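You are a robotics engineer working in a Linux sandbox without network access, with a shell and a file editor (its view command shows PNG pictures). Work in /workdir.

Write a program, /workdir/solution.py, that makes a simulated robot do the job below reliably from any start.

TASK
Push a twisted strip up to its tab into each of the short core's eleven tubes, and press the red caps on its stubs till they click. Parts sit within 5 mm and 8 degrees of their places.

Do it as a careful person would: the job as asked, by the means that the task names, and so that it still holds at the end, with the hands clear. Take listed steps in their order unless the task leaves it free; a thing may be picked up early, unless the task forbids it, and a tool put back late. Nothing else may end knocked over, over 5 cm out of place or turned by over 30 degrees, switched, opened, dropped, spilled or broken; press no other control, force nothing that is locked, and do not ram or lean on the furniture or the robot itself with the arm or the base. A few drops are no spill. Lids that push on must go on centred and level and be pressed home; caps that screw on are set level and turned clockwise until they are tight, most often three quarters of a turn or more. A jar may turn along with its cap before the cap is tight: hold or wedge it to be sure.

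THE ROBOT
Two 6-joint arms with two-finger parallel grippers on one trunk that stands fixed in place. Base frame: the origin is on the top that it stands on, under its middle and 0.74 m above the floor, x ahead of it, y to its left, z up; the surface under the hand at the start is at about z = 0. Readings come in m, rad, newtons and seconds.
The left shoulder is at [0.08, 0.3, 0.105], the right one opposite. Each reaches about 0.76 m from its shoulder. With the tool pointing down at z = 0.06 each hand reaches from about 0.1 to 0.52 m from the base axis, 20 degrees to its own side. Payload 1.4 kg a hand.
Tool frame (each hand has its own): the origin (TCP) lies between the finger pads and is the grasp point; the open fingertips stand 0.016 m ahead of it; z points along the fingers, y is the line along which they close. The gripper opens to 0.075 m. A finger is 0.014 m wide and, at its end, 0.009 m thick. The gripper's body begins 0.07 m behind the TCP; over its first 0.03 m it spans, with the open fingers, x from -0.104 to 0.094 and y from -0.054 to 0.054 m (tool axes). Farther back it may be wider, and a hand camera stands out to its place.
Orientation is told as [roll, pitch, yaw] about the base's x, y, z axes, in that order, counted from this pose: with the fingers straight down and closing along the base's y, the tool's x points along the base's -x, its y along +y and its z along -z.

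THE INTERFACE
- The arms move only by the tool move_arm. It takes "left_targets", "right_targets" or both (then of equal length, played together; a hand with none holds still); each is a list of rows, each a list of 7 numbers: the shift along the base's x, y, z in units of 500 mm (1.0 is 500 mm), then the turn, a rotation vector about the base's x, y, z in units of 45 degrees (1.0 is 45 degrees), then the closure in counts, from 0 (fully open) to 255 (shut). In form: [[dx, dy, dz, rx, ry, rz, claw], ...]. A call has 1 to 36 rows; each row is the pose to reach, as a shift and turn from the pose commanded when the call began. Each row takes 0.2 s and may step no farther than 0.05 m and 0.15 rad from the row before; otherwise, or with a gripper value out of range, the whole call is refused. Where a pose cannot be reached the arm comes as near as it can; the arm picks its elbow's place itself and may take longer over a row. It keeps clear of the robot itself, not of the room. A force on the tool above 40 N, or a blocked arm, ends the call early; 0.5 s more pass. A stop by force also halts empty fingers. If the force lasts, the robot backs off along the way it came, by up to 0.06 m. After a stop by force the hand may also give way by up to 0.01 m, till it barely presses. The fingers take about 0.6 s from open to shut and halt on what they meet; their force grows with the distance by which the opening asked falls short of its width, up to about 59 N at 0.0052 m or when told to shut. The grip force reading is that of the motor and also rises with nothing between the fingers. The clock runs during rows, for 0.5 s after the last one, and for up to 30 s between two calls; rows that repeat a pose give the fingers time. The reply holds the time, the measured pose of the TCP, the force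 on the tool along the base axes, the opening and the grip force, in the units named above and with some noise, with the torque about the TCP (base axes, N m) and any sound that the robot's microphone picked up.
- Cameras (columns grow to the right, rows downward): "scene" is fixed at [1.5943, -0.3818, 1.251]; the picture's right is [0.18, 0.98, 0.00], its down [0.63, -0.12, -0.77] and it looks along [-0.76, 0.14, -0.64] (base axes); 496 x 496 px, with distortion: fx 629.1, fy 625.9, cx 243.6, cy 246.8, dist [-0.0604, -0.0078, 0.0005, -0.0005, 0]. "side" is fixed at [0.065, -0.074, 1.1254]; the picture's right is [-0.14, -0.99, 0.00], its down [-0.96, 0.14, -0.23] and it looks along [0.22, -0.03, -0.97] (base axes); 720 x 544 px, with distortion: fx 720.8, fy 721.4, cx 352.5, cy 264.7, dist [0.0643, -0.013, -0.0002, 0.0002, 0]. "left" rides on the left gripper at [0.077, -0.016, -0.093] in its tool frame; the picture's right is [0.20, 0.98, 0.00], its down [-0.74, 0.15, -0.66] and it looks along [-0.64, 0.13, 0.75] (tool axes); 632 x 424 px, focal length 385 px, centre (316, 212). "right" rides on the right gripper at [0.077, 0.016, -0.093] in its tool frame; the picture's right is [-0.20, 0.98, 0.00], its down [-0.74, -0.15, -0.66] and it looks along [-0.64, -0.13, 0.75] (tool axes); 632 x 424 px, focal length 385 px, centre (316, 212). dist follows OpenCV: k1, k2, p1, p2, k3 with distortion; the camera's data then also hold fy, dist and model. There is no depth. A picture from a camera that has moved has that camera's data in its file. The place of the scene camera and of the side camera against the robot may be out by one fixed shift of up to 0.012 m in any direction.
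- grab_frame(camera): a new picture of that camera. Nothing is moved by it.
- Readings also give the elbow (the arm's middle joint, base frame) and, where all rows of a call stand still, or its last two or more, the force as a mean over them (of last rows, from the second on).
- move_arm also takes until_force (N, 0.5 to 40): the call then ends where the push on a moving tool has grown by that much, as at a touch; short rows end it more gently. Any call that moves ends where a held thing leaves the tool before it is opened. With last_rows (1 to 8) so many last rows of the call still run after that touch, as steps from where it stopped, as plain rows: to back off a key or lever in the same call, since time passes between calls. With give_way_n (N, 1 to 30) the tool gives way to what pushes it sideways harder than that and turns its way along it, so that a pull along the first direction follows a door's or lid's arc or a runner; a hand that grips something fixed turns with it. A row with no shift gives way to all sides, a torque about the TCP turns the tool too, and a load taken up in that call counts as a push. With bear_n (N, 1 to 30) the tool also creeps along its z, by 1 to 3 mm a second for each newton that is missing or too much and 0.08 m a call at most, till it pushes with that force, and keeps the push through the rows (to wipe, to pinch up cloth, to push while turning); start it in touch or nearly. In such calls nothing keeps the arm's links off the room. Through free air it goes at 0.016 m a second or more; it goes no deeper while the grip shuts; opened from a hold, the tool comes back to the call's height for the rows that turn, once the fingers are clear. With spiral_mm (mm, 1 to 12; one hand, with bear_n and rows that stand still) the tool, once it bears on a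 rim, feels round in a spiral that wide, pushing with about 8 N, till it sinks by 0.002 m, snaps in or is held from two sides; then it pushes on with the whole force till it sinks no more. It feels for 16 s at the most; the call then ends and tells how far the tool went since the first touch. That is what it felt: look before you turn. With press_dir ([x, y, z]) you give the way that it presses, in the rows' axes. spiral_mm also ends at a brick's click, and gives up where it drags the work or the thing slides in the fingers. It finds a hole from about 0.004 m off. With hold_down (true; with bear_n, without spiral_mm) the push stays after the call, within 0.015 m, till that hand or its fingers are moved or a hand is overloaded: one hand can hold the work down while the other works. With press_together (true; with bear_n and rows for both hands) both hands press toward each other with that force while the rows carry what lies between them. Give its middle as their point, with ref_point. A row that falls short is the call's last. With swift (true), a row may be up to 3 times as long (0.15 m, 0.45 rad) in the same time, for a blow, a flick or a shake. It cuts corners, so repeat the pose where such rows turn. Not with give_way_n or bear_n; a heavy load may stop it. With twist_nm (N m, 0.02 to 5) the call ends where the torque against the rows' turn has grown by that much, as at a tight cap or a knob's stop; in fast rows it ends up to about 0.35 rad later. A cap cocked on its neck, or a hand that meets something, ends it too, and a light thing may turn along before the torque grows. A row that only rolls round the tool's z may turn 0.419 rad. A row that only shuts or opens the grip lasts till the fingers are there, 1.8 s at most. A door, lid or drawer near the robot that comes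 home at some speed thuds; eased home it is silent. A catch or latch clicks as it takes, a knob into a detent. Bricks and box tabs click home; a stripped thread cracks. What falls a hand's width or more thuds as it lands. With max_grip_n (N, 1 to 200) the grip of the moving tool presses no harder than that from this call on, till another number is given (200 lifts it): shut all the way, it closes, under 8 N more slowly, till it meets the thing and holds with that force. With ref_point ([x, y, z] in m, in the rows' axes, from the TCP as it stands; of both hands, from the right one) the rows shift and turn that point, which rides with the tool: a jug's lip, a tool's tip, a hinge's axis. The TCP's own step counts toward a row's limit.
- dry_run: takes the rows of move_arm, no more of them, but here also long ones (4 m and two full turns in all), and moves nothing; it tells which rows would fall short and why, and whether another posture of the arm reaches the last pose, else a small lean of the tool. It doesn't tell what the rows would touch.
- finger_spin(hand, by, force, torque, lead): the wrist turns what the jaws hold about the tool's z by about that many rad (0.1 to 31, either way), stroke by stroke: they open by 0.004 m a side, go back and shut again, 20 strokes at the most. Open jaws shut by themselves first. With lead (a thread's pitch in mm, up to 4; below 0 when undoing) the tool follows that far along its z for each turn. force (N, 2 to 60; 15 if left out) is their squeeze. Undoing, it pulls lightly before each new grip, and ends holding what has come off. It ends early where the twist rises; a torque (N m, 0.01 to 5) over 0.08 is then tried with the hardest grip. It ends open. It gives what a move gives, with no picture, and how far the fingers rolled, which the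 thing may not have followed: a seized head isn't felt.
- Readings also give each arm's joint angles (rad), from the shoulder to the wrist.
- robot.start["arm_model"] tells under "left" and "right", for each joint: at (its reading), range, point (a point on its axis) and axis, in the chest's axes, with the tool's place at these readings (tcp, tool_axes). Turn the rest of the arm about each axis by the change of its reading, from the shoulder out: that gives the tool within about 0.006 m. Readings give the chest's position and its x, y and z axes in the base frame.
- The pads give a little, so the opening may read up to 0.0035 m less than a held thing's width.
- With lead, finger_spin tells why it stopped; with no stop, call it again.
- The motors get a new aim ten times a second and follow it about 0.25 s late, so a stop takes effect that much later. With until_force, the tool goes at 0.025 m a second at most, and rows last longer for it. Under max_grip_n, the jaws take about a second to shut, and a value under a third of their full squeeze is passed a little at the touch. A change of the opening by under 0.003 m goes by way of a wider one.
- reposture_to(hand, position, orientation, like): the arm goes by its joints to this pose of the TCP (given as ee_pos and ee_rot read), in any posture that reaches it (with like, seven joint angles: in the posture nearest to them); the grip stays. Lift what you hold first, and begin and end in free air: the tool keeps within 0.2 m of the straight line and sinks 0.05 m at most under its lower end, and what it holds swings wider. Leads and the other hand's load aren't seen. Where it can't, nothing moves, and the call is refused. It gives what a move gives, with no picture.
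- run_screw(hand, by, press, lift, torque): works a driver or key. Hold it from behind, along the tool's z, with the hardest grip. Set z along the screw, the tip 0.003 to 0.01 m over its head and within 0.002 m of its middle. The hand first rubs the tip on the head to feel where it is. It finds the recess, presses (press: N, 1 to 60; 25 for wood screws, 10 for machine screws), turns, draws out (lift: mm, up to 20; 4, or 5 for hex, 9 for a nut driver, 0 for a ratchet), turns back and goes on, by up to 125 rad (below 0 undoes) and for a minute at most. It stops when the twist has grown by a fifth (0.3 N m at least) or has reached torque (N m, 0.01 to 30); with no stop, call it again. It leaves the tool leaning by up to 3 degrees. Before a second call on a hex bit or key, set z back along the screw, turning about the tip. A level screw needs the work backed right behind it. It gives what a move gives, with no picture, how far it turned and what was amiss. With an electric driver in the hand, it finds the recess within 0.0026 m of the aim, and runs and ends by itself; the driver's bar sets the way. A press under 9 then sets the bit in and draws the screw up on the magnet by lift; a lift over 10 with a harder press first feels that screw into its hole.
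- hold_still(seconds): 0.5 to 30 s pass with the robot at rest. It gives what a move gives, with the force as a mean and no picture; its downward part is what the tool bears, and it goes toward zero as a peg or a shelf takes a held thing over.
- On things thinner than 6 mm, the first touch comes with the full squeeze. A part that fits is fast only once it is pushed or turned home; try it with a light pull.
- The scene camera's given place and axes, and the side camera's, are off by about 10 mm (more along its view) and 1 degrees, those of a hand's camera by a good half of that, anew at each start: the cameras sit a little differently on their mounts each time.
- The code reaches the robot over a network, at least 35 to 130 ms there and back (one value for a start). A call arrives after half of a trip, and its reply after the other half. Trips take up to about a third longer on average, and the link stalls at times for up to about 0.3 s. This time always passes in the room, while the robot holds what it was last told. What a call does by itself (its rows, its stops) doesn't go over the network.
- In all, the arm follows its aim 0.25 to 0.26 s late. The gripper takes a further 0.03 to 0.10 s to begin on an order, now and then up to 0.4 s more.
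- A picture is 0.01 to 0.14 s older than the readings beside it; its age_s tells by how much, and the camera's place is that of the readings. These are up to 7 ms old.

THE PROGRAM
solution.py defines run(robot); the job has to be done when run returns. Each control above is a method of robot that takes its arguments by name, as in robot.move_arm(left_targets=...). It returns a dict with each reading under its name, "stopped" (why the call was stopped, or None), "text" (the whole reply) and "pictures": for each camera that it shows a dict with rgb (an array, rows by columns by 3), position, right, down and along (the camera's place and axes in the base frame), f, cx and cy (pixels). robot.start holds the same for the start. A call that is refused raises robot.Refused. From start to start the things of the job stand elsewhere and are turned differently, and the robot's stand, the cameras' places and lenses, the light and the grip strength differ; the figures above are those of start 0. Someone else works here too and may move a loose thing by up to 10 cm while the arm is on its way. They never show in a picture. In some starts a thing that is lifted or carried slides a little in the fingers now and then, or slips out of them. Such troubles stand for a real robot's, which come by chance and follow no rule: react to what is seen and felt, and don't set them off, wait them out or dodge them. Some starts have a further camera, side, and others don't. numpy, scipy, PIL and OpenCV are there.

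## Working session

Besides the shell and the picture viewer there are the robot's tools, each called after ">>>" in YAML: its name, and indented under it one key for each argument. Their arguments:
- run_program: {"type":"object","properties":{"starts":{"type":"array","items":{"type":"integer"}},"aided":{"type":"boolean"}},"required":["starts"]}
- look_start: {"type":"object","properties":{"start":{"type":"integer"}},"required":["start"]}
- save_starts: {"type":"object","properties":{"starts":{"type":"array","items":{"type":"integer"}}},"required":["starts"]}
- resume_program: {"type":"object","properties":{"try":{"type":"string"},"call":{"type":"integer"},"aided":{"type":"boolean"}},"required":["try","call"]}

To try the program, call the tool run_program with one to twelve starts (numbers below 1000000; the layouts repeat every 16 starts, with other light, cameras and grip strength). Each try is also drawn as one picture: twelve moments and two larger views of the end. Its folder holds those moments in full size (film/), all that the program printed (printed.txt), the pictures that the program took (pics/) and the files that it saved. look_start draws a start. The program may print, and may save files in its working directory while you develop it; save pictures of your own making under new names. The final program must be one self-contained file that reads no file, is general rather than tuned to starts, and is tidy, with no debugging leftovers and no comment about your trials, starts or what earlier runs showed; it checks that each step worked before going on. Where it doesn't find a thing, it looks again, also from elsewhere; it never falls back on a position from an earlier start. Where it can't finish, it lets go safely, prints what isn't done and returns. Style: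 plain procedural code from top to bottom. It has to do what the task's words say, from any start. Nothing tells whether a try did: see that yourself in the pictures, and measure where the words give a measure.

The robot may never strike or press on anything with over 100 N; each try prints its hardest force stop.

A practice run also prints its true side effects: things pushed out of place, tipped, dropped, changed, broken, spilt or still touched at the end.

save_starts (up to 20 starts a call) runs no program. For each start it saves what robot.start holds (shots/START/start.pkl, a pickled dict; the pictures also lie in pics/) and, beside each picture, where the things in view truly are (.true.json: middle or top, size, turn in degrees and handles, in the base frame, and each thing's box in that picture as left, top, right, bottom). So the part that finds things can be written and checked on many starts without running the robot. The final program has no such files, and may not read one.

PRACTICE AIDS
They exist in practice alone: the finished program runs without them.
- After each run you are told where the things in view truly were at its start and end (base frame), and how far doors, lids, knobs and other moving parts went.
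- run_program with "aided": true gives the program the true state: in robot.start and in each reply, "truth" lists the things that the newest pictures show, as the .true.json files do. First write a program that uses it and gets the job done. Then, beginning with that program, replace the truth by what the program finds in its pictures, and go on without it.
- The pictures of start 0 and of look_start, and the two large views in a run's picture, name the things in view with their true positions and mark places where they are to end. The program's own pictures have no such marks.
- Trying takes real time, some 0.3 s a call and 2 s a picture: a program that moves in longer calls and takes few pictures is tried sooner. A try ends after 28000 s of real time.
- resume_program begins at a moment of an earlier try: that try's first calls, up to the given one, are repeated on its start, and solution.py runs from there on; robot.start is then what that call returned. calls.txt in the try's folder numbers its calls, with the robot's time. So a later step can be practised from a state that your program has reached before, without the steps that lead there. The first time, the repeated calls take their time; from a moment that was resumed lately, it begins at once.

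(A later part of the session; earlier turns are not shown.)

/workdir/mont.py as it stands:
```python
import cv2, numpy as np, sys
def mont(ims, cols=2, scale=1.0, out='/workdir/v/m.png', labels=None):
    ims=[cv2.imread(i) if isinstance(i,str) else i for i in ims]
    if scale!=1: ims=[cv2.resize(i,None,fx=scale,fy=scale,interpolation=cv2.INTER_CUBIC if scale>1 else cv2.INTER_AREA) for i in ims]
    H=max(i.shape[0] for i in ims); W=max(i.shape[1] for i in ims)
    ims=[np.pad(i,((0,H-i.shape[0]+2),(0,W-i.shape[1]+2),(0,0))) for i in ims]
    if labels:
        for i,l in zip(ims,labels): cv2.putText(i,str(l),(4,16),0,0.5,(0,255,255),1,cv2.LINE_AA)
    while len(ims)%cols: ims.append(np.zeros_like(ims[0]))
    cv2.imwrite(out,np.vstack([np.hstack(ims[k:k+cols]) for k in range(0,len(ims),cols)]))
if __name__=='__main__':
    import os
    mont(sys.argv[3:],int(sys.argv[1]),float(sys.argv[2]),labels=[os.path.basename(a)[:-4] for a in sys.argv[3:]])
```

View /workdir/runs/051_start242/film.png

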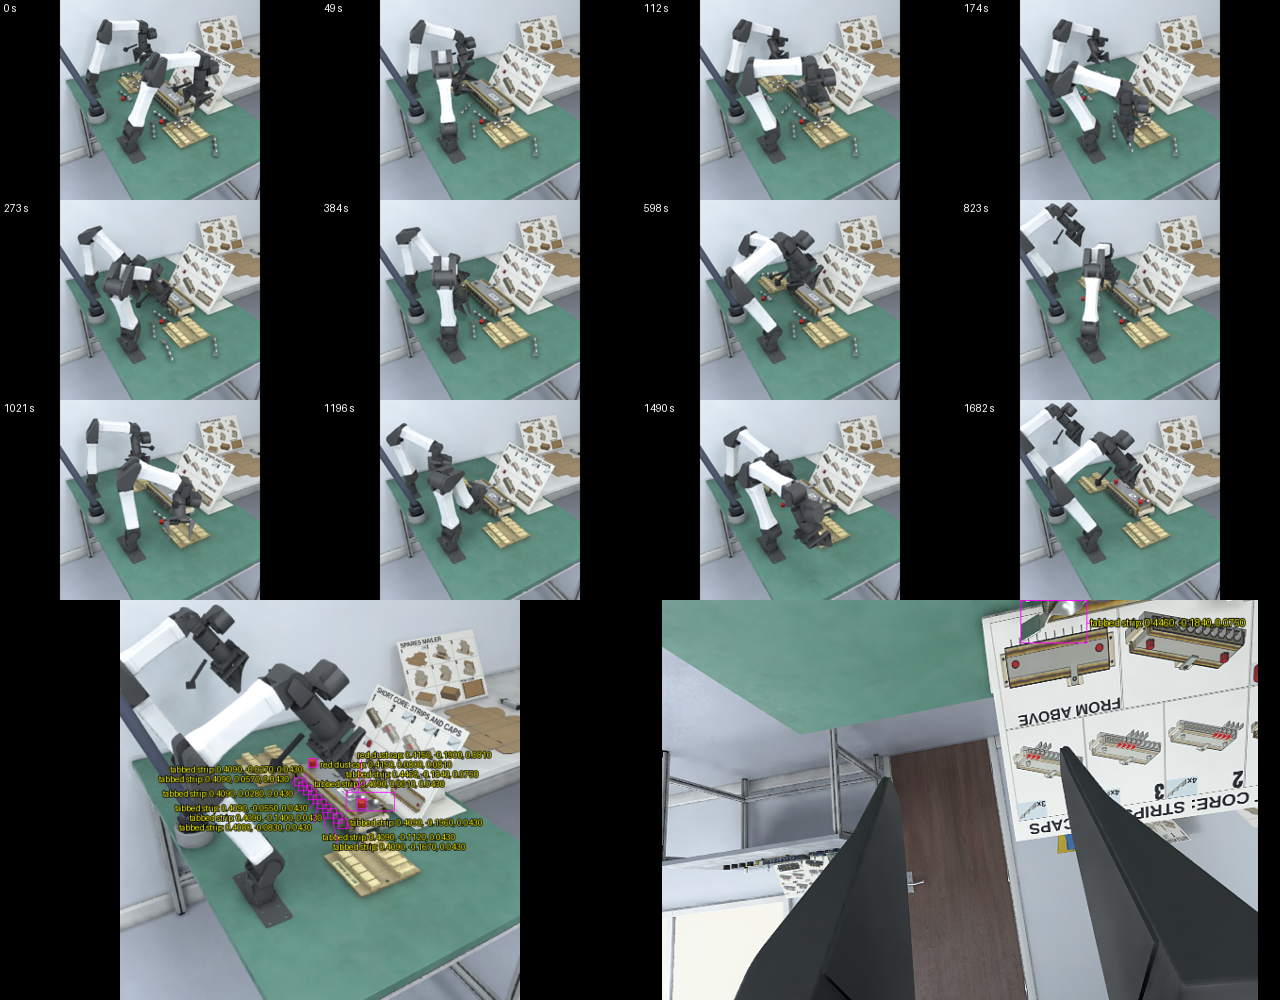

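View /workdir/runs/051_start227/film.png

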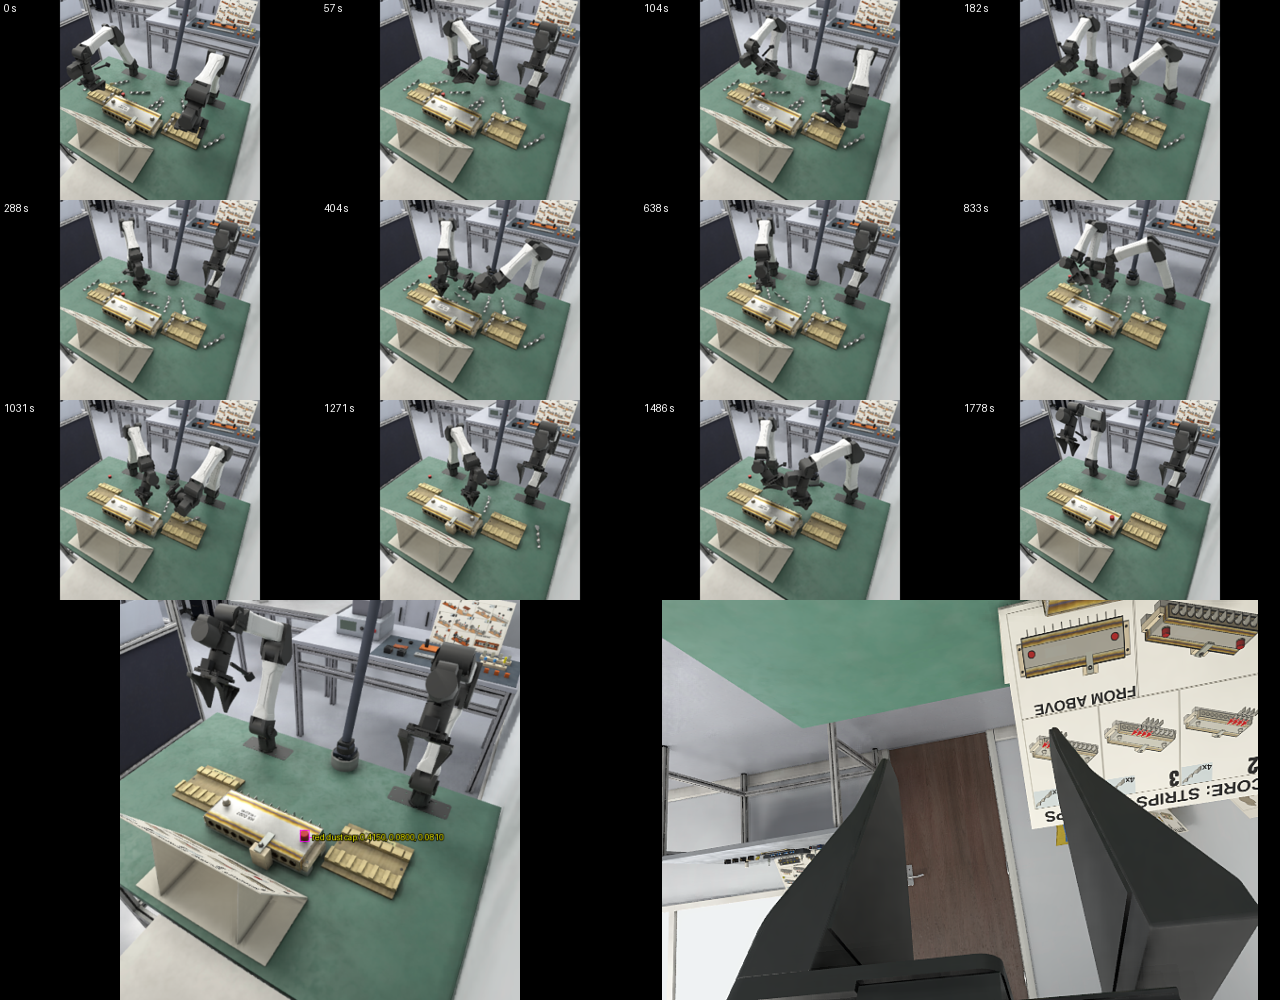

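```bash
cd /workdir; ls runs/051_start227/pics | grep png | tr '\n' ' ' | cut -c1-1500; echo; ls runs/051_start242/pics | grep png | tr '\n' ' ' | cut -c1-2600; echo; cat dev/p7_strips.py
```

```text
000_left.png 000_right.png 000_scene.png 000_side.png 006_left.png 009_left.png 012_left.png 014_left.png 017_left.png 019_left.png 022_right.png 025_right.png 029_right.png 032_right.png 034_right.png 037_right.png 040_left.png 043_left.png 046_left.png 049_left.png 052_right.png 055_right.png 058_right.png 061_right.png 065_right.png 068_right.png 078_left.png 1000_left.png 1002_left.png 1004_left.png 1006_left.png 1008_left.png 1011_right.png 1013_right.png 1015_right.png 1017_right.png 1019_right.png 1021_right.png 1023_left.png 1025_left.png 1027_left.png 1029_left.png 1031_left.png 1033_right.png 1035_right.png 1037_right.png 1039_right.png 1041_right.png 1043_right.png 1046_left.png 1048_left.png 1050_left.png 1052_left.png 1055_right.png 1057_right.png 1059_right.png 1061_right.png 1063_right.png 1065_right.png 1067_right.png 115_left.png 136_right.png 157_right.png 180_right.png 198_right.png 217_right.png 229_left.png 233_left.png 247_right.png 253_right.png 272_right.png 274_right.png 279_right.png 281_right.png 284_right.png 286_right.png 288_right.png 290_right.png 292_right.png 295_right.png 306_left.png 308_left.png 311_left.png 326_right.png 335_right.png 338_right.png 350_left.png 353_left.png 365_right.png 369_right.png 371_right.png 373_right.png 385_left.png 387_left.png 390_left.png 403_right.png 416_right.png 418_left.png 431_right.png 437_right.png 452_left.png 465_left.png 467_left.png 479_right.png 484_right.png 488_right.png 502_left.png 524_right.pn

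000_left.png 000_right.png 000_scene.png 000_side.png 006_left.png 009_left.png 012_left.png 015_left.png 017_left.png 020_left.png 022_right.png 025_right.png 028_right.png 031_right.png 034_right.png 036_right.png 039_left.png 042_left.png 044_left.png 047_left.png 050_left.png 053_right.png 056_right.png 058_right.png 061_right.png 065_right.png 070_right.png 096_right.png 110_left.png 115_left.png 131_right.png 133_right.png 135_right.png 147_left.png 153_left.png 168_right.png 180_right.png 183_right.png 185_right.png 187_right.png 202_left.png 205_left.png 217_right.png 225_right.png 241_left.png 270_right.png 284_left.png 287_left.png 290_left.png 302_right.png 314_right.png 316_left.png 330_right.png 336_right.png 351_left.png 353_left.png 367_right.png 371_right.png 384_left.png 388_left.png 399_right.png 404_right.png 420_left.png 427_left.png 450_right.png 464_left.png 467_left.png 470_left.png 486_right.png 488_left.png 511_left.png 513_left.png 517_right.png 531_right.png 533_right.png 535_right.png 537_right.png 539_right.png 541_right.png 543_right.png 545_right.png 547_right.png 550_right.png 552_right.png 554_right.png 565_left.png 569_left.png 574_left.png 589_right.png 591_left.png 593_left.png 595_left.png 599_left.png 601_right.png 603_right.png 605_right.png 607_right.png 609_right.png 611_right.png 613_right.png 616_right.png 618_right.png 653_right.png 690_left.png 704_right.png 708_right.png 722_left.png 732_left.png 735_left.png 737_left.png 739_left.png 741_left.png 743_left.png 745_right.png 747_left.png 749_right.png 751_right.png 753_right.png 755_right.png 759_right.png 761_left.png 763_left.png 765_left.png 767_left.png 769_right.png 771_right.png 773_right.png 775_right.png 777_right.png 779_right.png 782_right.png 784_right.png 791_right.png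 793_right.png 795_left.png 797_left.png 799_left.png 801_left.png 803_left.png 805_right.png 807_right.png 810_left.png 812_left.png 814_left.png 816_left.png 818_left.png 820_right.png 822_right.png 824_right.png 826_right.png 828_right.png 830_right.png 832_right.png 834_left.png 836_left.png 848_left.png 850_left.png 853_right.png 855_right.png 857_right.png 859_right.png 861_right.png 863_right.png 865_right.png 875_right.png 877_right.png 879_right.png 881_right.png 883_right.png 886_left.png 902_right.png 903_left.png 914_left.png 917_right.png 928_left.png 929_right.png 942_right.png 950_right.png 953_left.png 955_left.png 959_right.png 961_right.png 963_right.png 965_right.png 967_right.png 969_right.png 971_right.png 973_right.png 975_right.png 977_right.png 



# ---------------------------------------------------------------- taking parts up and laying them down
# The manners of taking a part: whether it goes straight to its place, and the fingers' margin from other parts.
MANNERS = (True, 0.003), (False, 0.003), (True, -0.002), (False, -0.002)
ROOMY, ASIDE, LAST_RESORT = MANNERS[:2], MANNERS[1::2], ((False, -0.007),)


def holds(h):
    """Whether the shut fingers read otherwise than they do when empty."""
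    opening, force = W["empty"][h]
    return opening_of(h) > opening + 0.0003 or W["reply"][h + "_grip_force"] > force + 4


def forget(parts, part):
    parts[:] = [p for p in parts if p is not part]


def close_up(h, part, shape, facing):
    """Look at a part from just above, if possible with the hand turned as it will take it."""
    X, view, around = apply(part["T"], shape), blank_view(h), obstacles(h)
    turn = heading(facing @ pose(DOWN))
    part.update(whole=False, support=0)
    for yaw, pitch, ahead, height in itertools.product((0, -20, 20), (0, 12), (0.05, 0.035), (0.075, 0.06, 0.09)):
        R = rot(EZ * (turn + yaw * DEG)) @ DOWN @ rot(-EY * pitch * DEG)
        T = pose(R, part["T"][:3, 3] - R @ (-ahead, 0, height))
        q = ik(h, T)
        if (in_range(q) and shown(view, T, X, around[1][:0]).all()
                and np.all(clearances(h, q, FULL_OPENING, around)[:2] > 0.012) and travel(h, q, FULL_OPENING)):
            view = look_round(h)
            dbg("close", part["whole"], part.get("support"), part["T"][:3, 3], heading(part["T"]) / DEG, roll_of(part["T"]) / DEG, show=(view, dbg_parts()))  #DBG
            break
    if not part["whole"]:
        view = scan(h, X, distances=(0.18, 0.26), lowest=40 if by_the_mouths(X).any() else 55)
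        dbg("scan", part["whole"], part.get("support"), part["T"][:3, 3], heading(part["T"]) / DEG, roll_of(part["T"]) / DEG, show=(view, dbg_parts()))  #DBG


def is_clear(h, tool, up, opening, around, margins):
    """Whether the hand can come down to a grasp, shut and rise again."""
    qs = [ik(h, shifted(tool, d)) for d in (0 * up, 0.015 * up, 0.04 * up, 0.04 * up + 0.04 * EZ)]
    checks = zip(qs + qs[:1], [opening] * 4 + [opening / 3])
    return (all(in_range(q, 0.06) for q in qs)
            and all(np.all(clearances(h, q, o, around)[:2] > margins) for q, o in checks)
            and all(is_allowed(h, q, opening) for q in qs[::3]))


def pick(h, grasp, lift):
    """Take a part as planned, `lift` higher than the map has it, and raise it. True if it was taken."""
    tool, up = shifted(grasp["tool"], lift * EZ), grasp["up"]
    if not travel(h, ik(h, shifted(tool, 0.04 * (up + EZ))), grasp["opening"]):
        return False
    if not move(h, shifted(tool, 0.04 * up)) and set_down(h, tool, up, 0.001):
        dbg("at grasp", gap(tool, tool_pose(h)) * SC)  #DBG
        set_jaws(h, 0)
        dbg("shut", opening_of(h), W["reply"][h + "_grip_force"], holds(h), gap(tool, tool_pose(h)) * SC)  #DBG
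        if holds(h):
            grasp["grip"] = grasp["taken"] = grasp["grips"][int(opening_of(h) > 0.012)]
            W["held"][h] = grasp
            raised = shifted(tool, grasp.get("out", 0.04 * up))
            play(h, line(h, tool, raised, 0.012) + line(h, raised, shifted(raised, 0.04 * EZ), 0.02))
            return True
        set_jaws(h, grasp["opening"])
    move(h, shifted(tool, 0.05 * up), 0.015)
    return False


def let_go(h, wider=0.02):
    """Open by degrees, so that the fingers steady the part as it settles, and rise."""
    W["held"][h], T = None, fk(h, commanded(h))
    steps = np.arange(0.004, wider + 0.001, 0.004)
    rise = 0.5 * abs(T[2, 1]) * steps
    play(h, [ik(h, shifted(T, z * EZ)) for z in rise], opening_of(h) + steps, contact=True)
    for z in (0.06, 0.035):
        if in_range(ik(h, shifted(T, z * EZ)), 0):
            move(h, shifted(T, z * EZ), 0.015)
            break


def lay_down(h, place, parts):
    """Carry what is held to a place on the mat and leave it there. True if it got there."""
    tool, T = place
    if not (travel(h, ik(h, shifted(tool, 0.06 * EZ))) and set_down(h, tool, EZ, 0.003, 0.013) and holds(h)):
        return False
    dbg("laid", T[:3, 3], heading(T) / DEG, roll_of(T) / DEG, opening_of(h))  #DBG
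    parts.append({"T": T, "support": 0, "whole": False, "fails": W["held"][h]["fails"]})
    let_go(h)
    return True


def free_spots(shape, around):
    """Poses on the mat before the core where a part would lie in the clear, the roomiest first."""
    x, y, yaw = W["random"].uniform((0.12, -0.45, -2.2), (core_pose()[0, 3], 0.45, 2.2), (900, 3)).T
    spots = [pose(rot(EZ * a), (u, v, 0.012)) for u, v, a in zip(x, y, yaw)]
    X = np.array([apply(S, shape) for S in spots])
    Y = np.vstack(X)
    room = np.minimum.reduce([around[0](Y), fixed_distance(Y), tab_distance(Y), body_distance(Y) / 2]).reshape(900, -1)
    cost = 0.25 * abs(yaw) + 0.3 * abs(y) - 20 * np.minimum(room.min(1), 0.04) - 10 * np.minimum(room[:, 0], 0.06)
    cost += crowding(Y, endangered()).reshape(900, -1).min(1) < 0.06
    return (spots[k] for k in np.argsort(cost) if room[k].min() > 0.02 and X[k, :, 0].min() > 0.09
            and on_mat(spots[k][:3, 3]) and not by_the_mouths(X[k]).any())


def by_the_mouths(X):
    """Which points would be hard to get at once the tabs stand out over them."""
    Y = apply(inv(core_pose()), X)
    return (Y[:, 0] > -0.045) & (Y[:, 0] < 0.01) & (abs(Y[:, 1]) < 0.165)


def endangered():
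    """The points of loose parts that lie by the mouths."""
    parts = [(cap, CAP_SHAPE) for cap in W["caps"]] + [(strip, SPINE) for strip in W["strips"]]
    X = np.vstack([np.zeros((0, 3))] + [apply(part["T"], shape) for part, shape in parts])
    return X[by_the_mouths(X)]


def crowding(X, Y):
    """How far points X are from points Y by the mouths; lengthwise counts little, as a hand there leans back."""
    return np.min(cdist(X * (0.25, 1, 1), Y * (0.25, 1, 1)), 1, initial=1)


def resting(h, tool, grasp, around):
    """The tool's pose, at the height that holds its part just over the mat; None if there's no room for it."""
    if not in_range(ik(h, tool)):
        return None
    lowest = apply(tool, np.vstack([apply(grasp["grip"], grasp["shape"]), hand_balls(h, 0.024)[:, :3]]))[:, 2].min()
    tool = shifted(tool, -lowest * EZ)
    qs = [ik(h, shifted(tool, z * EZ)) for z in (0, 0.012, 0.07)]
    free = all(in_range(q, 0.08) and np.all(clearances(h, q, opening, around)[:2] > (-0.001, 0.004))
               and not near_body(h, q, opening) for q, opening in zip(qs, (0.024, 0.045, 0.045)))
    return tool if free else None


# ---------------------------------------------------------------- grasps on strips

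TAB_GRIP, READY = -0.063, TIP - SHOULDER + 0.014


def upright(T):
    return unit(EZ - T[:3, 0] * T[2, 0])


def roll_of(T):
    """The tab's lean from upright, about the strip's length."""
    return wrap(np.arctan2(np.cross(upright(T), T[:3, 2]) @ T[:3, 0], upright(T) @ T[:3, 2]), np.pi)


def rolled(T, angle):
    return nudge(T, (0, 0, 0, angle, 0, 0))


def lean(grip):
    """How far a held strip is rolled from having its tab along the fingers."""
    return np.arctan2(-grip[2, 1], -grip[2, 2])


def holding(T, grip):
    """The tool's pose that brings a held strip's axis onto T's, with the fingers along T's z."""
    return T @ inv(rolled(grip, -lean(grip)))


def hand_over(T, x, depth, tilt=0.0, pitch=0.0, way=1):
    """The tool astride a strip at x, its fingertips `depth` past the axis.

    It tilts about the strip and pitches along it; with way 1 its camera is on the tab's side.
    """
    along = way * T[:3, 0]
    up = rot(T[:3, 0] * tilt) @ upright(T)
    R = np.c_[-along, np.cross(up, along), -up] @ rot(-EY * pitch)
    return pose(R, apply(T, (x, 0, 0)) - depth * up - R @ (0.001, 0, FINGER_TIP))


def caps_beside(T):
    return [cap for cap in W["caps"] if cdist(apply(T, SPINE), cap["T"][None, :3, 3]).min() < 0.055]


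def grasp_choices(T, direct, by_neck):
    """Grasps on the tab's faces, on its edges or on a neck: cost, x, tilt, pitch, way, opening, least depth."""
    for tilt, pitch, way in itertools.product(np.arange(-40, 41, 8) * DEG, np.array([15, 25, 5, 35, -3]) * DEG,
                                              (1,) if direct else (1, -1)):
        rest, cost = wrap(roll_of(T) - tilt, np.pi), abs(pitch - 17 * DEG) + abs(tilt)
        across, high = 2 * HALF_TAB * abs(np.sin(rest)), HALF_TAB * np.cos(rest)
        if abs(rest) < 50 * DEG:
            yield cost + 3 * rest ** 2, TAB_GRIP, tilt, pitch, way, across + 0.014, 0.001
        if abs(rest) > 66 * DEG and (pitch > 10 * DEG or not direct):
            yield cost + 1.3 + 100 * high, TAB_GRIP, tilt, pitch, way, across + 0.011, high + 0.002
        necks = TWIST_START + HALF_TURN * (rest / np.pi % 1 + np.arange(3))
        for x, opening, depth in itertools.product(necks if by_neck else (), (0.027, 0.02), (0.007, 0.003)):
            if TWIST_START + 0.006 < x < 0.052:
                yield cost + 6.5 + 5 * abs(x) - 55 * opening - 250 * depth, x, tilt, pitch, way, opening, depth


def strip_grasps(h, T, direct, around, margin, variety=0.0):
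    """Clear grasps within reach, the best first; the direct ones suit a tube as they are.

    The jaws turn a tab till its faces lie on them, unless they catch it by its edges. On its faces they
    go less deep, and farther back the more upright they are, lest their sloping backs bite on the twist.
    A strip taken by a neck may swing round, so with a cap beside it that is the last resort.
    """
    by_neck = not direct and ((direct, margin) in LAST_RESORT or not caps_beside(T))
    choices = sorted(grasp_choices(T, direct, by_neck), key=lambda c: c[0] + variety * W["random"].random())
    for _, x, tilt, pitch, way, opening, least in choices:
        up = rot(T[:3, 0] * tilt) @ upright(T)
        flat = x == TAB_GRIP and way == 1 and least < 0.0015
        margins = (-0.001 if x == TAB_GRIP and least > 0.0015 else min(0.001, margin / 2), margin)
        for depth in np.arange(0.005 if flat else 0.007, least - 0.0005, -0.002):
            tool = hand_over(T, x - 0.003 * (flat and pitch < 10 * DEG), depth, tilt, pitch, way)
            if not in_range(ik(h, tool), 0.06):
                break
            if is_clear(h, tool, up, opening, around, margins):
                grip = inv(tool) @ T
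                turned = rolled(grip, -wrap(lean(grip), np.pi)) if x == TAB_GRIP else grip
                yield {"tool": tool, "up": up, "opening": opening, "shape": STRIP_SHAPE,
                       "info": (float(round(x, 3)), round(tilt / DEG), round(pitch / DEG), way, float(round(depth, 3)), float(round(opening, 3)), round(wrap(lean(grip), np.pi) / DEG)),  #DBG
                       "grip": turned if least < 0.0015 else grip, "grips": (turned, grip)}
                break


def in_tube(tube, short):
    """A strip's pose in line with a tube, tab upright, this far short of home."""
    return core_pose() @ pose(p=MOUTHS[tube] - (SHOULDER + short) * EX)


def squaring_pose(h, tube, short, roll=0.0):
    """The tool on a tab's end, leaning back so far that it can push the tab home, or as far as there's room."""
    tools = [hand_over(in_tube(tube, short), TAB_END + 0.004, 0.005, roll, pitch * DEG) for pitch in range(36, 15, -5)]
    return next((T for T in tools if is_roomy(h, T, 0.004)), tools[0])


def checking_pose(tube, yaw):
    return hand_over(in_tube(tube, 0) @ pose(rot(EZ * yaw), TAB_END * EX), -0.025, -0.045, pitch=12 * DEG)


def seating_way(h, tube):
    return [squaring_pose(h, tube, 0), squaring_pose(h, tube, 0.03), checking_pose(tube, -38 * DEG * SIDE[h])]


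def is_roomy(h, tool, margin):
    """Whether the arm takes a pose with some range to spare and with its camera clear of its own shoulder."""
    q = ik(h, tool)
    return in_range(q, 0.1) and min(camera_room(h, q), camera_room(h, q - offsets(h))) > margin


def hand_roll(h, tube, grip):
    """How far the hand must lean aside to fill a tube with this grip; None if it can't do it."""
    if SIDE[h] * in_tube(tube, 0)[1, 3] < -0.09 or not all(is_roomy(h, T, -0.006) for T in seating_way(h, tube)):
        return None
    cramped = abs(wrap(lean(grip), np.pi)) > 45 * DEG and W["filled"][np.clip(tube + int(SIDE[h]), 0, TUBES - 1)]
    rolls = np.array([0] if cramped else [0, 12, 24]) * DEG * SIDE[h]
    for margin, roll in itertools.product((0.006, 0, -0.005), rolls):
        ends = [holding(rolled(in_tube(tube, short), roll), grip) for short in (READY + 0.005, 0.015)]
        if all(is_roomy(h, tool, margin) for tool in ends):
            return roll
    return None


def can_insert(h, tube):
    """Whether the arm can fill a tube with one of the usual grips."""
    grips = [inv(hand_over(np.eye(4), TAB_GRIP, 0.004, pitch=pitch * DEG)) for pitch in (15, -3)]
    return any(hand_roll(h, tube, grip) is not None for grip in grips)


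def direct_grasp(h, T, tube, around, margin, variety=0.0):
    """The best grasp with which an arm can take a strip straight to a tube, or None."""
    grasps = strip_grasps(h, T, True, around, margin, variety)
    return next((grasp for grasp in grasps if hand_roll(h, tube, grasp["grip"]) is not None), None)


def strip_place(h, grasp, tube, around):
    """Where to lay a strip so that it can be taken to a tube, however it settles: the tool's pose and the strip's."""
    takers, places = [arm for arm in HANDS if can_insert(arm, tube)], [(1, None)]
    for S in free_spots(SPINE * 1.15, around):
        able = [arm for arm in takers if in_range(ik(arm, hand_over(S, TAB_GRIP, 0, pitch=15 * DEG)), 0.25)]
        tool = resting(h, holding(S, grasp["grip"]), grasp, around) if able else None
        if tool is None:
            continue
        lies = [rolled(nudge(S, (0, 0, -0.003, 0, 0, yaw)), roll * DEG)
                for yaw, roll in ((0.2, 50), (-0.2, -50), (0.2, -75), (-0.2, 75))]
        count = max(sum(direct_grasp(arm, L, tube, around, 0.008) is not None for L in lies) for arm in able)
        places.append((count, (tool, shifted(tool @ grasp["grip"], -0.002 * EZ))))
        if count == len(lies) or len(places) > 25:
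            break
    return max(places, key=lambda place: place[0])[1]


def strip_plan(h, strip, tube, direct, margin):
    """A grasp that brings the strip to the tube, or else one with a place to lay it down; or None."""
    around, variety = obstacles(h, strip), max(strip["fails"] - 1.3, 0)
    if direct:
        return direct_grasp(h, strip["T"], tube, around, margin, variety) if can_insert(h, tube) else None
    for grasp in itertools.islice(strip_grasps(h, strip["T"], False, around, margin, variety), 5):
        place = strip_place(h, grasp, tube, around)
        if place:
            return dict(grasp, place=place)
    return None


def burdened(strip):
    """Whether another strip lies across this one."""
    mine = apply(strip["T"], SPINE)
    for other in W["strips"]:
        d = apply(other["T"], SPINE)[:, None] - mine
        if other is not strip and np.any((np.hypot(d[..., 0], d[..., 1]) < 0.012) & (d[..., 2] > 0.005)):
            return True
    return False


def in_the_way(strip, tube):
    X = apply(inv(in_tube(tube, 0)) @ strip["T"], STRIP_SHAPE)
    return np.any((X[:, 0] > -0.25) & (X[:, 0] < SHOULDER) & (abs(X[:, 1]) < 0.025) & (X[:, 2] > -0.018))


def outer_side():
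    """The side on which the core ends nearer a shoulder; its tubes are the hardest to fill, so they come first."""
    return 1 if core_pose()[1, 3] > -0.03 else -1


def next_tube():
    return int(np.flatnonzero(~W["filled"])[::outer_side()][0])


def choose_strip(strips, tube, manners):
    """The strip, arm and grasp to go on with. What is in the way comes first, what needs no restaging next."""
    jobs = []
    for strip, h, (direct, margin) in itertools.product(strips, HANDS, manners):
        y = strip["T"][1, 3]
        cost = (not direct) + 1.2 * strip["fails"] + 2.5 * burdened(strip) + 1.5 * (margin < 0)
        cost += 0.2 * (not strip["whole"]) + 0.1 * (y * SIDE[h] < 0) - 0.5 * y * outer_side()
        cost -= 4 * in_the_way(strip, tube) + 2 * by_the_mouths(apply(strip["T"], SPINE)).any()
        if y * SIDE[h] > -0.25 and strip["fails"] < 8:
            jobs.append((cost, strip, h, direct, margin))
    for _, strip, h, direct, margin in sorted(jobs, key=lambda job: job[0]):
        grasp = strip_plan(h, strip, tube, direct, margin)
        if grasp:
            return strip, h, grasp
    return None
```

```bash
cd /workdir; cat dev/p8_insert.py; cd runs/051_start227/pics; python /workdir/mont.py 4 0.6 $(for n in 052 055 058 061 065 068 078 115 136 157 180 198 217 229 233 247; do ls ${n}_*.png; done)
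```

```text
# ---------------------------------------------------------------- pushing strips in

def watch(h, subject, middle, way):
    """Bring the other hand's camera to where it sees some points and the core, clear of h's way."""
    eye, marks = OTHER[h], apply(core_pose(), core_marks())
    X, weights = np.vstack([subject, marks]), np.r_[np.full(len(subject), 45 / len(subject)), np.ones(len(marks))]
    for farthest, widest, highest in ((0.36, 155, 55), (0.36, 165, 65), (0.42, 175, 65), (0.42, 175, 65)):
        eyes = eyes_round(middle, (0.17, farthest), (100 * SIDE[eye], widest * SIDE[eye]), (20, highest), 150)
        penalties = 1.3 * np.linalg.norm(eyes - middle, axis=1) + np.maximum(0.55 - unit(eyes - middle)[:, 2], 0) / 2
        same_place = np.linalg.norm(eyes - (tool_pose(eye) @ mount(eye))[:3, 3], axis=1) < 0.04
        penalties += grazing(eyes, middle) + 0.2 * same_place
        if go_to_see(eye, X, eyes, weights, penalties, way):
            return True
    return False


def watch_strip(h, tube):
    subject = np.vstack([apply(tool_pose(h) @ W["held"][h]["grip"], SPINE[2:]),
                         apply(in_tube(tube, 0), STRIP_SHAPE[4::27])])
    way = [inserting(h, tube, short) for short in (0.015, 0.07, READY)]
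    way = [T for T in way if ik(h, T) is not None] + [tool_pose(h)]
    return watch(h, subject, apply(in_tube(tube, 0.04), (SHOULDER, 0, 0)), way)


def inserting(h, tube, short):
    """The tool's pose that holds its strip on the tube's axis, this far short of home."""
    return holding(rolled(in_tube(tube, short), W["held"][h]["roll"]), W["held"][h]["grip"])


def metal_within(view, T):
    X = apply(T, STRIP_FACE)
    uv = project(view, X[~in_core(X)])
    return np.sum((sample(view["pure"], uv) - 0.5) * sample(view["free"], uv))


def fit_about(view, prior, pivot, moves, spreads, more=()):
    """Fit a strip that may have moved about a pivot, from the best of some moves (mm, degrees).

    Returns the share of its outline that the picture bears out, and its pose.
    """
    def moved(d):
        return nudge(pivot, d) @ inv(pivot) @ prior

    units = np.r_[[0.001] * 3, [DEG] * 3]
    J = slopes(lambda d: gap(prior, moved(d)), np.zeros(6))
    cov = J @ np.diag((spreads * units) ** 2) @ J.T
    guesses = sorted((moved(d * units) for d in itertools.product(*moves)), key=lambda T: -metal_within(view, T))
    fits = [fit_outline([view], T, measure_strip, cov, (7, 5, 4, 3, 2, 1.5), prior)[0] for T in [*more, *guesses[:4]]]
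    T = max(fits, key=lambda T: strip_support(view, T)[0])
    support, possible = strip_support(view, T)
    return support / max(possible, 100), T


def measure_grip(h):
    """Measure the held strip against the core with the other hand's camera. False if that fails.

    As a rule it can only have slid and pitched between the pads; failing that, it is sought farther off.
    """
    view, held, tool = look(OTHER[h]), W["held"][h], tool_pose(h)
    sight_core(view)
    prior = tool @ held["taken"]
    pinch = rolled(prior, -lean(held["taken"])) @ pose(p=TAB_GRIP * EX)
    moves = (0, -5, 5), (0,), (0, -4, 4), (0,), range(-36, 37, 3), (0,)
    share, T = fit_about(view, prior, pinch, moves, (4, 1.5, 4, 5, 8, 1.2), [tool @ held["grip"]])
    if share < 0.47:
        rolls = 0, -wrap(lean(held["taken"]), np.pi) / DEG
        moves = (-4, 2, 8), (0,), range(-10, 21, 5), rolls, range(-36, 37, 4), (0, -8, 8)
        wide = fit_about(view, prior, pinch, moves, (6, 2, 10, 15, 12, 5))
        dbg("wide", share, wide[0])  #DBG
        if wide[0] > max(0.45, share + 0.08):
            (share, T), held["taken"] = wide, inv(tool) @ wide[1]
    dbg("grip", W["dbg"][0][0], share, 1, gap(pinch, T @ inv(prior) @ pinch) * SC, (view["T"] - T)[:3, 3], show=(view, [T]))  #DBG
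    if share > 0.36:
        held["grip"] = inv(tool) @ T
    return share > 0.36


def strip_offsets(h, tube):
    """How far the held strip is short of home, and how far its tab's end and its tip are off the tube's axis."""
    T = inv(in_tube(tube, 0)) @ tool_pose(h) @ W["held"][h]["grip"]
    return -T[0, 3], *np.linalg.norm(apply(T, SPINE[[0, -1]])[:, 1:], axis=1)


def edge_gap(tool, opening):
    """How far the tool can go along the tubes before its fingers' sloping backs meet the core's edge."""
    back = np.array([(-0.006, 0.003, FINGER_TIP), (-0.097, 0.029, -0.058)]) + opening / 2 * EY
    backs = [apply(inv(core_pose()) @ tool, back * (1, side, 1)) for side in (1, -1)]
    return -max(np.interp(CORE_TOP - TUBE_Z, back[:, 2], back[:, 0]) for back in backs)


def slide(h, tube, short, step, **options):
    """Move the held strip onto the tube's axis, this far short of home. True unless it stopped well short."""
    goal = inserting(h, tube, short)
    q = ik(h, goal)
    if not in_range(q) or clearances(h, q, 0.002, obstacles(h))[2] < 0:
        return False
    return not move(h, goal, step, **options) or np.linalg.norm((tool_pose(h) - goal)[:3, 3]) < 0.008


def line_up(h, tube):
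    """Hold the strip just before the mouth and in line with it, as the other camera sees it. True if so."""
    for _ in range(5):
        if not holds(h) or not (measure_grip(h) or watch_strip(h, tube) and measure_grip(h)):
            return False
        off = max(strip_offsets(h, tube)[1:])
        dbg("off", *np.array(strip_offsets(h, tube)) * 1000)  #DBG
        if not slide(h, tube, READY, 0.01):
            return False
        settle(h, inserting(h, tube, READY))
        if off < 0.004:
            return True
    return False


def push_in(h, tube):
    """Push the held strip in till the fingers near the core's edge. Returns what is left to go."""
    slide(h, tube, max(0.005 - edge_gap(inserting(h, tube, 0), opening_of(h)), 0.012), 0.005, until_force=14)
    dbg("in", 5 - edge_gap(inserting(h, tube, 0), opening_of(h)) * 1000, strip_offsets(h, tube)[0] * 1000, opening_of(h), W["reply"][h + "_wrist_force"])  #DBG
    return strip_offsets(h, tube)[0]


def lean_back(h, tube, short):
    """Lean the hand back about the tab, which turns in the pinch as the tube keeps its strip level."""
    held = W["held"][h]
    pinch = pose(p=apply(held["grip"], TAB_GRIP * EX))
    turn = 20 * DEG - np.arctan2(held["grip"][2, 0], -held["grip"][0, 0])
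    grips = [pinch @ pose(rot(EY * angle)) @ inv(pinch) @ held["grip"] for angle in (turn + 2 * DEG, turn)]
    tools = [holding(rolled(in_tube(tube, short), held["roll"]), G) for G in grips]
    if turn < 3 * DEG or not is_roomy(h, tools[0], 0):
        return False
    make_room(h, tools)
    move(h, tools[0], 0.015, contact=True)
    held["grip"] = grips[1]
    dbg("lean", turn / DEG, gap(tools[0], tool_pose(h)) * SC, opening_of(h), W["reply"][h + "_wrist_force"])  #DBG
    return not move(h, tools[1])


def start_strip(h, tube):
    """Guide the held strip into the tube as far as the fingers let it. Returns what is left to go, or None."""
    held = W["held"][h]
    held["roll"] = hand_roll(h, tube, held["grip"]) or 0.0
    dbg("roll", held["roll"] / DEG)  #DBG
    if not (travel(h, ik(h, shifted(inserting(h, tube, READY + 0.005), 0.03 * EZ)))
            and slide(h, tube, READY + 0.005, 0.015) and watch_strip(h, tube)):
        return None
    for _ in range(4):
        if not line_up(h, tube):
            return None
        held["taken"] = held["grip"]
        slide(h, tube, READY - 0.04, 0.005, until_force=12)
        seen = holds(h) and measure_grip(h)
        short, _, tip_off = strip_offsets(h, tube)
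        dbg("enter", seen, *np.array(strip_offsets(h, tube)) * 1000, W["reply"][h + "_wrist_force"])  #DBG
        if seen and short < READY - 0.028 and tip_off < 0.005:
            short = push_in(h, tube)
            if holds(h) and 0.028 < short < 0.07 and lean_back(h, tube, short):
                short = push_in(h, tube)
            if holds(h) and short < 0.036:
                return short
        if not holds(h) or move(h, shifted(tool_pose(h), (short - READY - 0.002) * core_pose()[:3, 0]), 0.008):
            return None
    return None


def square_tab(h, tube, short, roll, bias, back):
    """Take a tab by its end, turn it upright but for a bias, push it home and let go. True if it was there.

    A tab that lies flat is first tipped up by one finger that comes down beside its middle.
    The fingers take hold farther back by `back`, so as to stay clear of the core.
    """
    tool = squaring_pose(h, tube, short + back, bias)
    entry = shifted(tool, (back, -0.006 * np.sign(roll), -0.003)) if abs(roll) > 30 * DEG else tool
    above = shifted(entry, 0.03 * EZ)
    if not hop(h, above, 0.022):
        return False
    settle(h, above, 0.001)
    play(h, line(h, above, entry, 0.006) + line(h, entry, tool, 0.006))
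    settle(h, tool)
    set_jaws(h, 0)
    there = holds(h)
    dbg("tab held", there, opening_of(h), gap(tool, tool_pose(h)) * SC)  #DBG
    if there and opening_of(h) < 0.006:
        push_home(h, tool, squaring_pose(h, tube, back - 0.004, bias))
    dbg("squared", holds(h), W["reply"][h + "_wrist_force"], gap(squaring_pose(h, tube, 0, bias), tool_pose(h)) * SC)  #DBG
    step_off(h)
    return there


def push_home(h, start, home):
    """Push a held tab home, raising and lowering it, since the strip's edges catch on the mouth's rim."""
    start, end = shifted(start, 0.002 * EZ), shifted(home, 0.002 * EZ)
    rocking = [ik(h, shifted(home, z * EZ)) for z in (0.004, 0.0045, 0.002, 0, -0.0015)]
    play(h, [ik(h, start)] + line(h, start, end, 0.004) + rocking, contact=True)


def step_off(h):
    """Open the fingers round a tab and rise clear of it."""
    W["held"][h] = None
    set_jaws(h, opening_of(h) + 0.013, contact=True)
    up = unit(np.cross(core_pose()[:3, 0], tool_pose(h)[:3, 1]))
    move(h, shifted(tool_pose(h), 0.032 * up - 0.004 * EX), 0.012)


def hop(h, T, opening):
    """Go to a pose over the tabs; straight there if it is near. True on arrival."""
    d = gap(tool_pose(h), T)
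    if np.linalg.norm(d[:3]) < 0.09 and np.linalg.norm(d[3:]) < 1.3 and in_range(ik(h, T)):
        return not move(h, T, 0.03, rest=1, opening=opening)
    return travel(h, ik(h, T), opening)


def check_tab(h, tube):
    """Look at a tube aslant. Returns how far its strip is short of home, its roll, and whether that is sure."""
    found = [(0.0, 0.02, 0.0)]
    for yaw in np.array([-38, 26, -50]) * DEG * SIDE[h]:
        if hop(h, checking_pose(tube, yaw), 0.06):
            view = look(h)
            sighted = sight_core(view)
            T, share = find_tab(view, tube)
            dbg("tab", sighted, share, gap(in_tube(tube, 0), T) * SC, true_tab(tube), show=(view, [(T, measure_tab)]))  #DBG
            found.append((share * (1 if sighted else 0.5), -gap(in_tube(tube, 0), T)[0], roll_of(T)))
            if found[-1][0] > 0.7:
                break
    share, short, roll = max(found)
    return short, roll, share > 0.66


def seat(h, tube, short, roll):
    """Bring a strip that lies in its tube home, with its tab upright, and note how it is seen to end."""
    W["filled"][tube] = True
    make_room(h, seating_way(h, tube))
    bias, misses = 0.0, 0
    for back in (0.003, 0.004, 0.006, 0.001, 0.003, 0.005, 0.007, 0.002):
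        there = square_tab(h, tube, max(short, 0), roll, bias, 0.0 if misses else back)
        short, roll, sure = check_tab(h, tube)
        W["seated"][tube] = sure and short < 0.0025 and abs(roll) < 4.5 * DEG
        misses = 0 if there else misses + 1
        if W["seated"][tube]:
            return
        if misses > 1 or not sure and find_hanging(h, tube) is not None:
            W["filled"][tube] = False
            return
        if misses and not sure:
            short, roll = 0.0, 0.0
        bias = np.clip(bias - 0.6 * roll, -0.17, 0.17) if sure and abs(roll) < 20 * DEG else 0.0


def find_hanging(h, tube):
    """Look at a tube from the side. Returns the pose of a strip that hangs far out of it, or None."""
    mouth = in_tube(tube, 0) @ pose(p=SHOULDER * EX)
    X = np.vstack([apply(in_tube(tube, 0.12), SPINE)] * 2 + [apply(core_pose(), core_marks())])
    side = -outer_side()
    if not go_to_see(h, X, eyes_round(apply(mouth, -0.04 * EX), (0.17, 0.26), (100 * side, 170 * side), (40, 75), 120)):
        return None
    view = look(h)
    sight_core(view)
    moves = range(-60, 36, 5), (0,), (-3,), range(0, 180, 15), (0, -4, -8, -13, -19), (0,)
    share, T = fit_about(view, in_tube(tube, 0.06), mouth, moves, (40, 2, 3, 90, 10, 4))
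    dbg("hanging", share, gap(in_tube(tube, 0), T) * SC, show=(view, [T]))  #DBG
    return T if share > 0.45 and gap(T, in_tube(tube, 0))[0] > 0.03 else None


def draw_out(h, tube):
    """Take a strip that hangs far out of a tube by its tab and draw it out. True if the hand has it."""
    T = find_hanging(h, tube)
    if T is None:
        return False
    W["strips"][:] = [strip for strip in W["strips"] if overlap(strip["T"], T) < 0.3]
    out = (gap(T, in_tube(tube, 0))[0] - READY) * core_pose()[:3, 0] + 0.005 * EZ
    grasp = direct_grasp(h, T, tube, obstacles(h), 0.001)
    if grasp is None or not in_range(ik(h, shifted(grasp["tool"], out))):
        return False
    return pick(h, dict(grasp, fails=0, out=out), 0.0)


def fill_tube(h, tube):
    """Put the held strip into a tube; if it is left hanging out, draw it out and begin anew."""
    for _ in range(3):
        short = start_strip(h, tube)
        T, kept = tool_pose(h) @ W["held"][h]["grip"], short is None and holds(h)
        if kept:
            give_up_strip(h)
        else:
            step_off(h)
        short, roll, there = check_tab(h, tube) if short is None else (short, roll_of(T), True)
        if there:
            seat(h, tube, short, roll)
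        if W["filled"][tube] or kept:
            return
        if not draw_out(h, tube):
            return search_near(T[:3, 3])
    give_up_strip(h)


def parts_missing():
    strips, caps = len(W["strips"]) + W["filled"].sum(), len(W["caps"]) + sum(W["capped"])
    return max(TUBES - strips, 0) + max(len(STUBS) - caps, 0)


def take(h, part, parts, shape, grasp, plan, manners):
    """Look closely at a part, plan anew and pick it up. Returns the grasp, or None."""
    part["fails"] += 1
    close_up(h, part, shape * 1.05, grasp["tool"])
    if not part["support"]:
        forget(parts, part)
        if parts_missing():
            search_near(part["T"][:3, 3])
        return None
    aside_first = int(part["fails"]) % 3 == 0
    plans = (plan(h, part, *manner) for manner in sorted(manners, key=lambda m: (-m[1], m[0] == aside_first)))
    grasp = next(filter(None, plans), None) if part["whole"] else None
    dbg("plan", part.get("lift"), grasp and grasp["info"], grasp and "place" in grasp)  #DBG
    if grasp is None or not pick(h, grasp, part["lift"]):
        return None
    grasp["fails"] = part["fails"] - 1 + 0.3
    forget(parts, part)
    return grasp


def give_up_hold(h, parts, place_for):
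    """After a step has failed: lay down what is still held, or look for what has gone."""
    dbg("give up", holds(h), tool_pose(h)[:3, 3])  #DBG
    held = W["held"][h]
    held["fails"] += 1
    for _ in range(3):
        set_jaws(h, 0)
        place = place_for(held, obstacles(h)) if holds(h) else None
        if place and lay_down(h, place, parts):
            return
    where = (tool_pose(h) @ held["grip"])[:3, 3]
    if holds(h):
        move(h, shifted(tool_pose(h), (0.012 - where[2]) * EZ), 0.01, until_force=10)
    let_go(h)
    search_near(where)


def give_up_strip(h):
    give_up_hold(h, W["strips"], lambda held, around: strip_place(h, held, TUBES // 2, around))


def strip_step(strips, tube, manners=MANNERS):
    """Put one of these strips into the tube, or lay it ready for that. False if none can be had."""
    job = choose_strip(strips, tube, manners)
    if job is None:
        return False
    strip, h, grasp = job
    dbg("chose", tube, h, strip["T"][:3, 3], heading(strip["T"]) / DEG, roll_of(strip["T"]) / DEG, "place" in grasp)  #DBG
    grasp = take(h, strip, W["strips"], STRIP_SHAPE, grasp, lambda h, s, *how: strip_plan(h, s, tube, *how), manners)
    if grasp and "place" not in grasp:
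        fill_tube(h, tube)
    elif grasp and not lay_down(h, grasp["place"], W["strips"]):
        give_up_strip(h)
    return True
```

View /workdir/v/m.png

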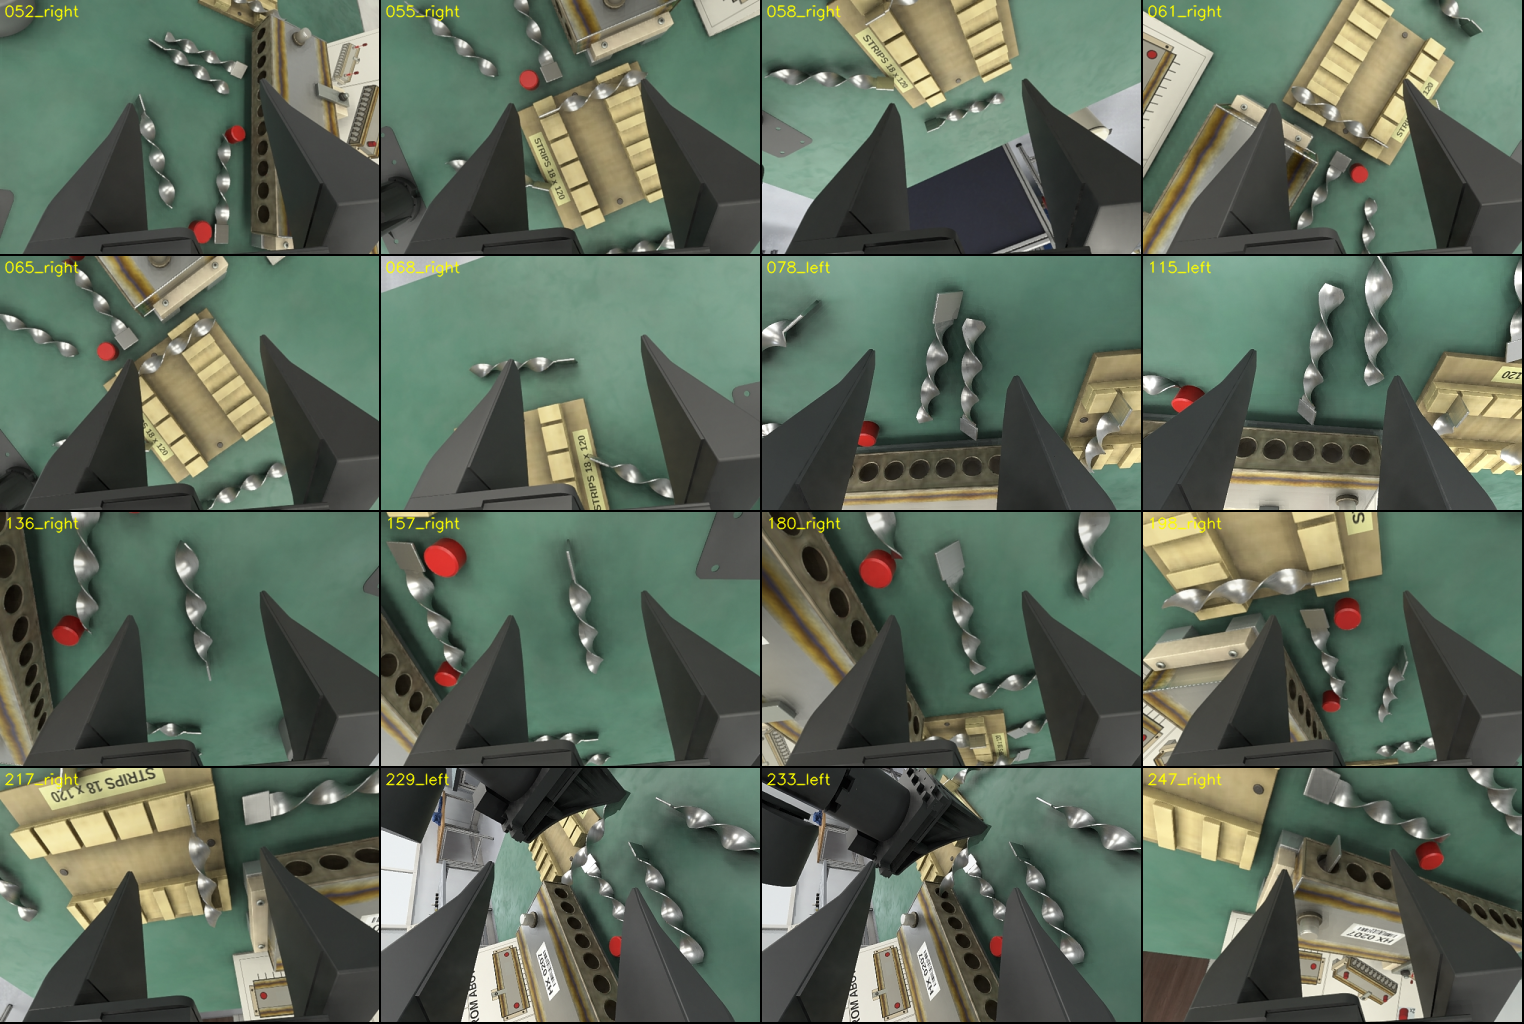

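```bash
cd /workdir/runs/051_start227/pics; python /workdir/mont.py 5 0.5 $(for n in 253 272 274 279 281 284 286 288 290 292 295 306 308 311 326 335 338 350 353 365 369 371 373 385 387; do ls ${n}_*.png; done); sed -n 225,300p ../calls.txt | tr '\n' ';' | cut -c1-2500
```

```text
225 441.6 s move_arm;226 443.4 s move_arm;227 445.0 s move_arm;228 446.4 s move_arm;229 448.0 s move_arm;230 448.7 s move_arm;231 450.5 s move_arm;232 451.8 s move_arm;233 453.8 s move_arm;234 453.8 s grab_frame;235 456.2 s move_arm;236 456.3 s grab_frame;237 459.6 s dry_run;238 459.6 s dry_run;239 463.5 s move_arm;240 466.7 s move_arm;241 466.7 s grab_frame;242 472.1 s move_arm;243 472.1 s grab_frame;244 480.9 s move_arm;245 481.0 s grab_frame;246 490.7 s move_arm;247 490.8 s grab_frame;248 493.4 s move_arm;249 493.5 s grab_frame;250 497.8 s move_arm;251 497.9 s grab_frame;252 500.7 s move_arm;253 500.7 s grab_frame;254 513.8 s move_arm;255 513.9 s grab_frame;256 515.8 s move_arm;257 516.7 s move_arm;258 517.7 s move_arm;259 519.2 s move_arm;260 520.0 s move_arm;261 521.2 s move_arm;262 522.9 s move_arm;263 526.4 s move_arm;264 527.6 s move_arm;265 532.4 s move_arm;266 532.4 s grab_frame;267 533.9 s move_arm;268 533.9 s grab_frame;269 535.4 s move_arm;270 537.8 s move_arm;271 537.8 s grab_frame;272 542.2 s move_arm;273 543.4 s move_arm;274 544.8 s move_arm;275 546.1 s move_arm;276 546.9 s move_arm;277 548.7 s move_arm;278 549.4 s move_arm;279 550.2 s move_arm;280 551.3 s move_arm;281 554.3 s move_arm;282 556.3 s move_arm;283 557.7 s move_arm;284 559.8 s move_arm;285 559.9 s grab_frame;286 563.4 s move_arm;287 565.2 s move_arm;288 566.4 s move_arm;289 568.5 s move_arm;290 570.1 s move_arm;291 571.3 s move_arm;292 573.4 s move_arm;293 573.5 s grab_frame;294 583.5 s move_arm;295 585.9 s move_arm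;296 586.0 s grab_frame;297 589.7 s move_arm;298 590.7 s move_arm;299 591.6 s move_arm;300 593.2 s move_arm;
```

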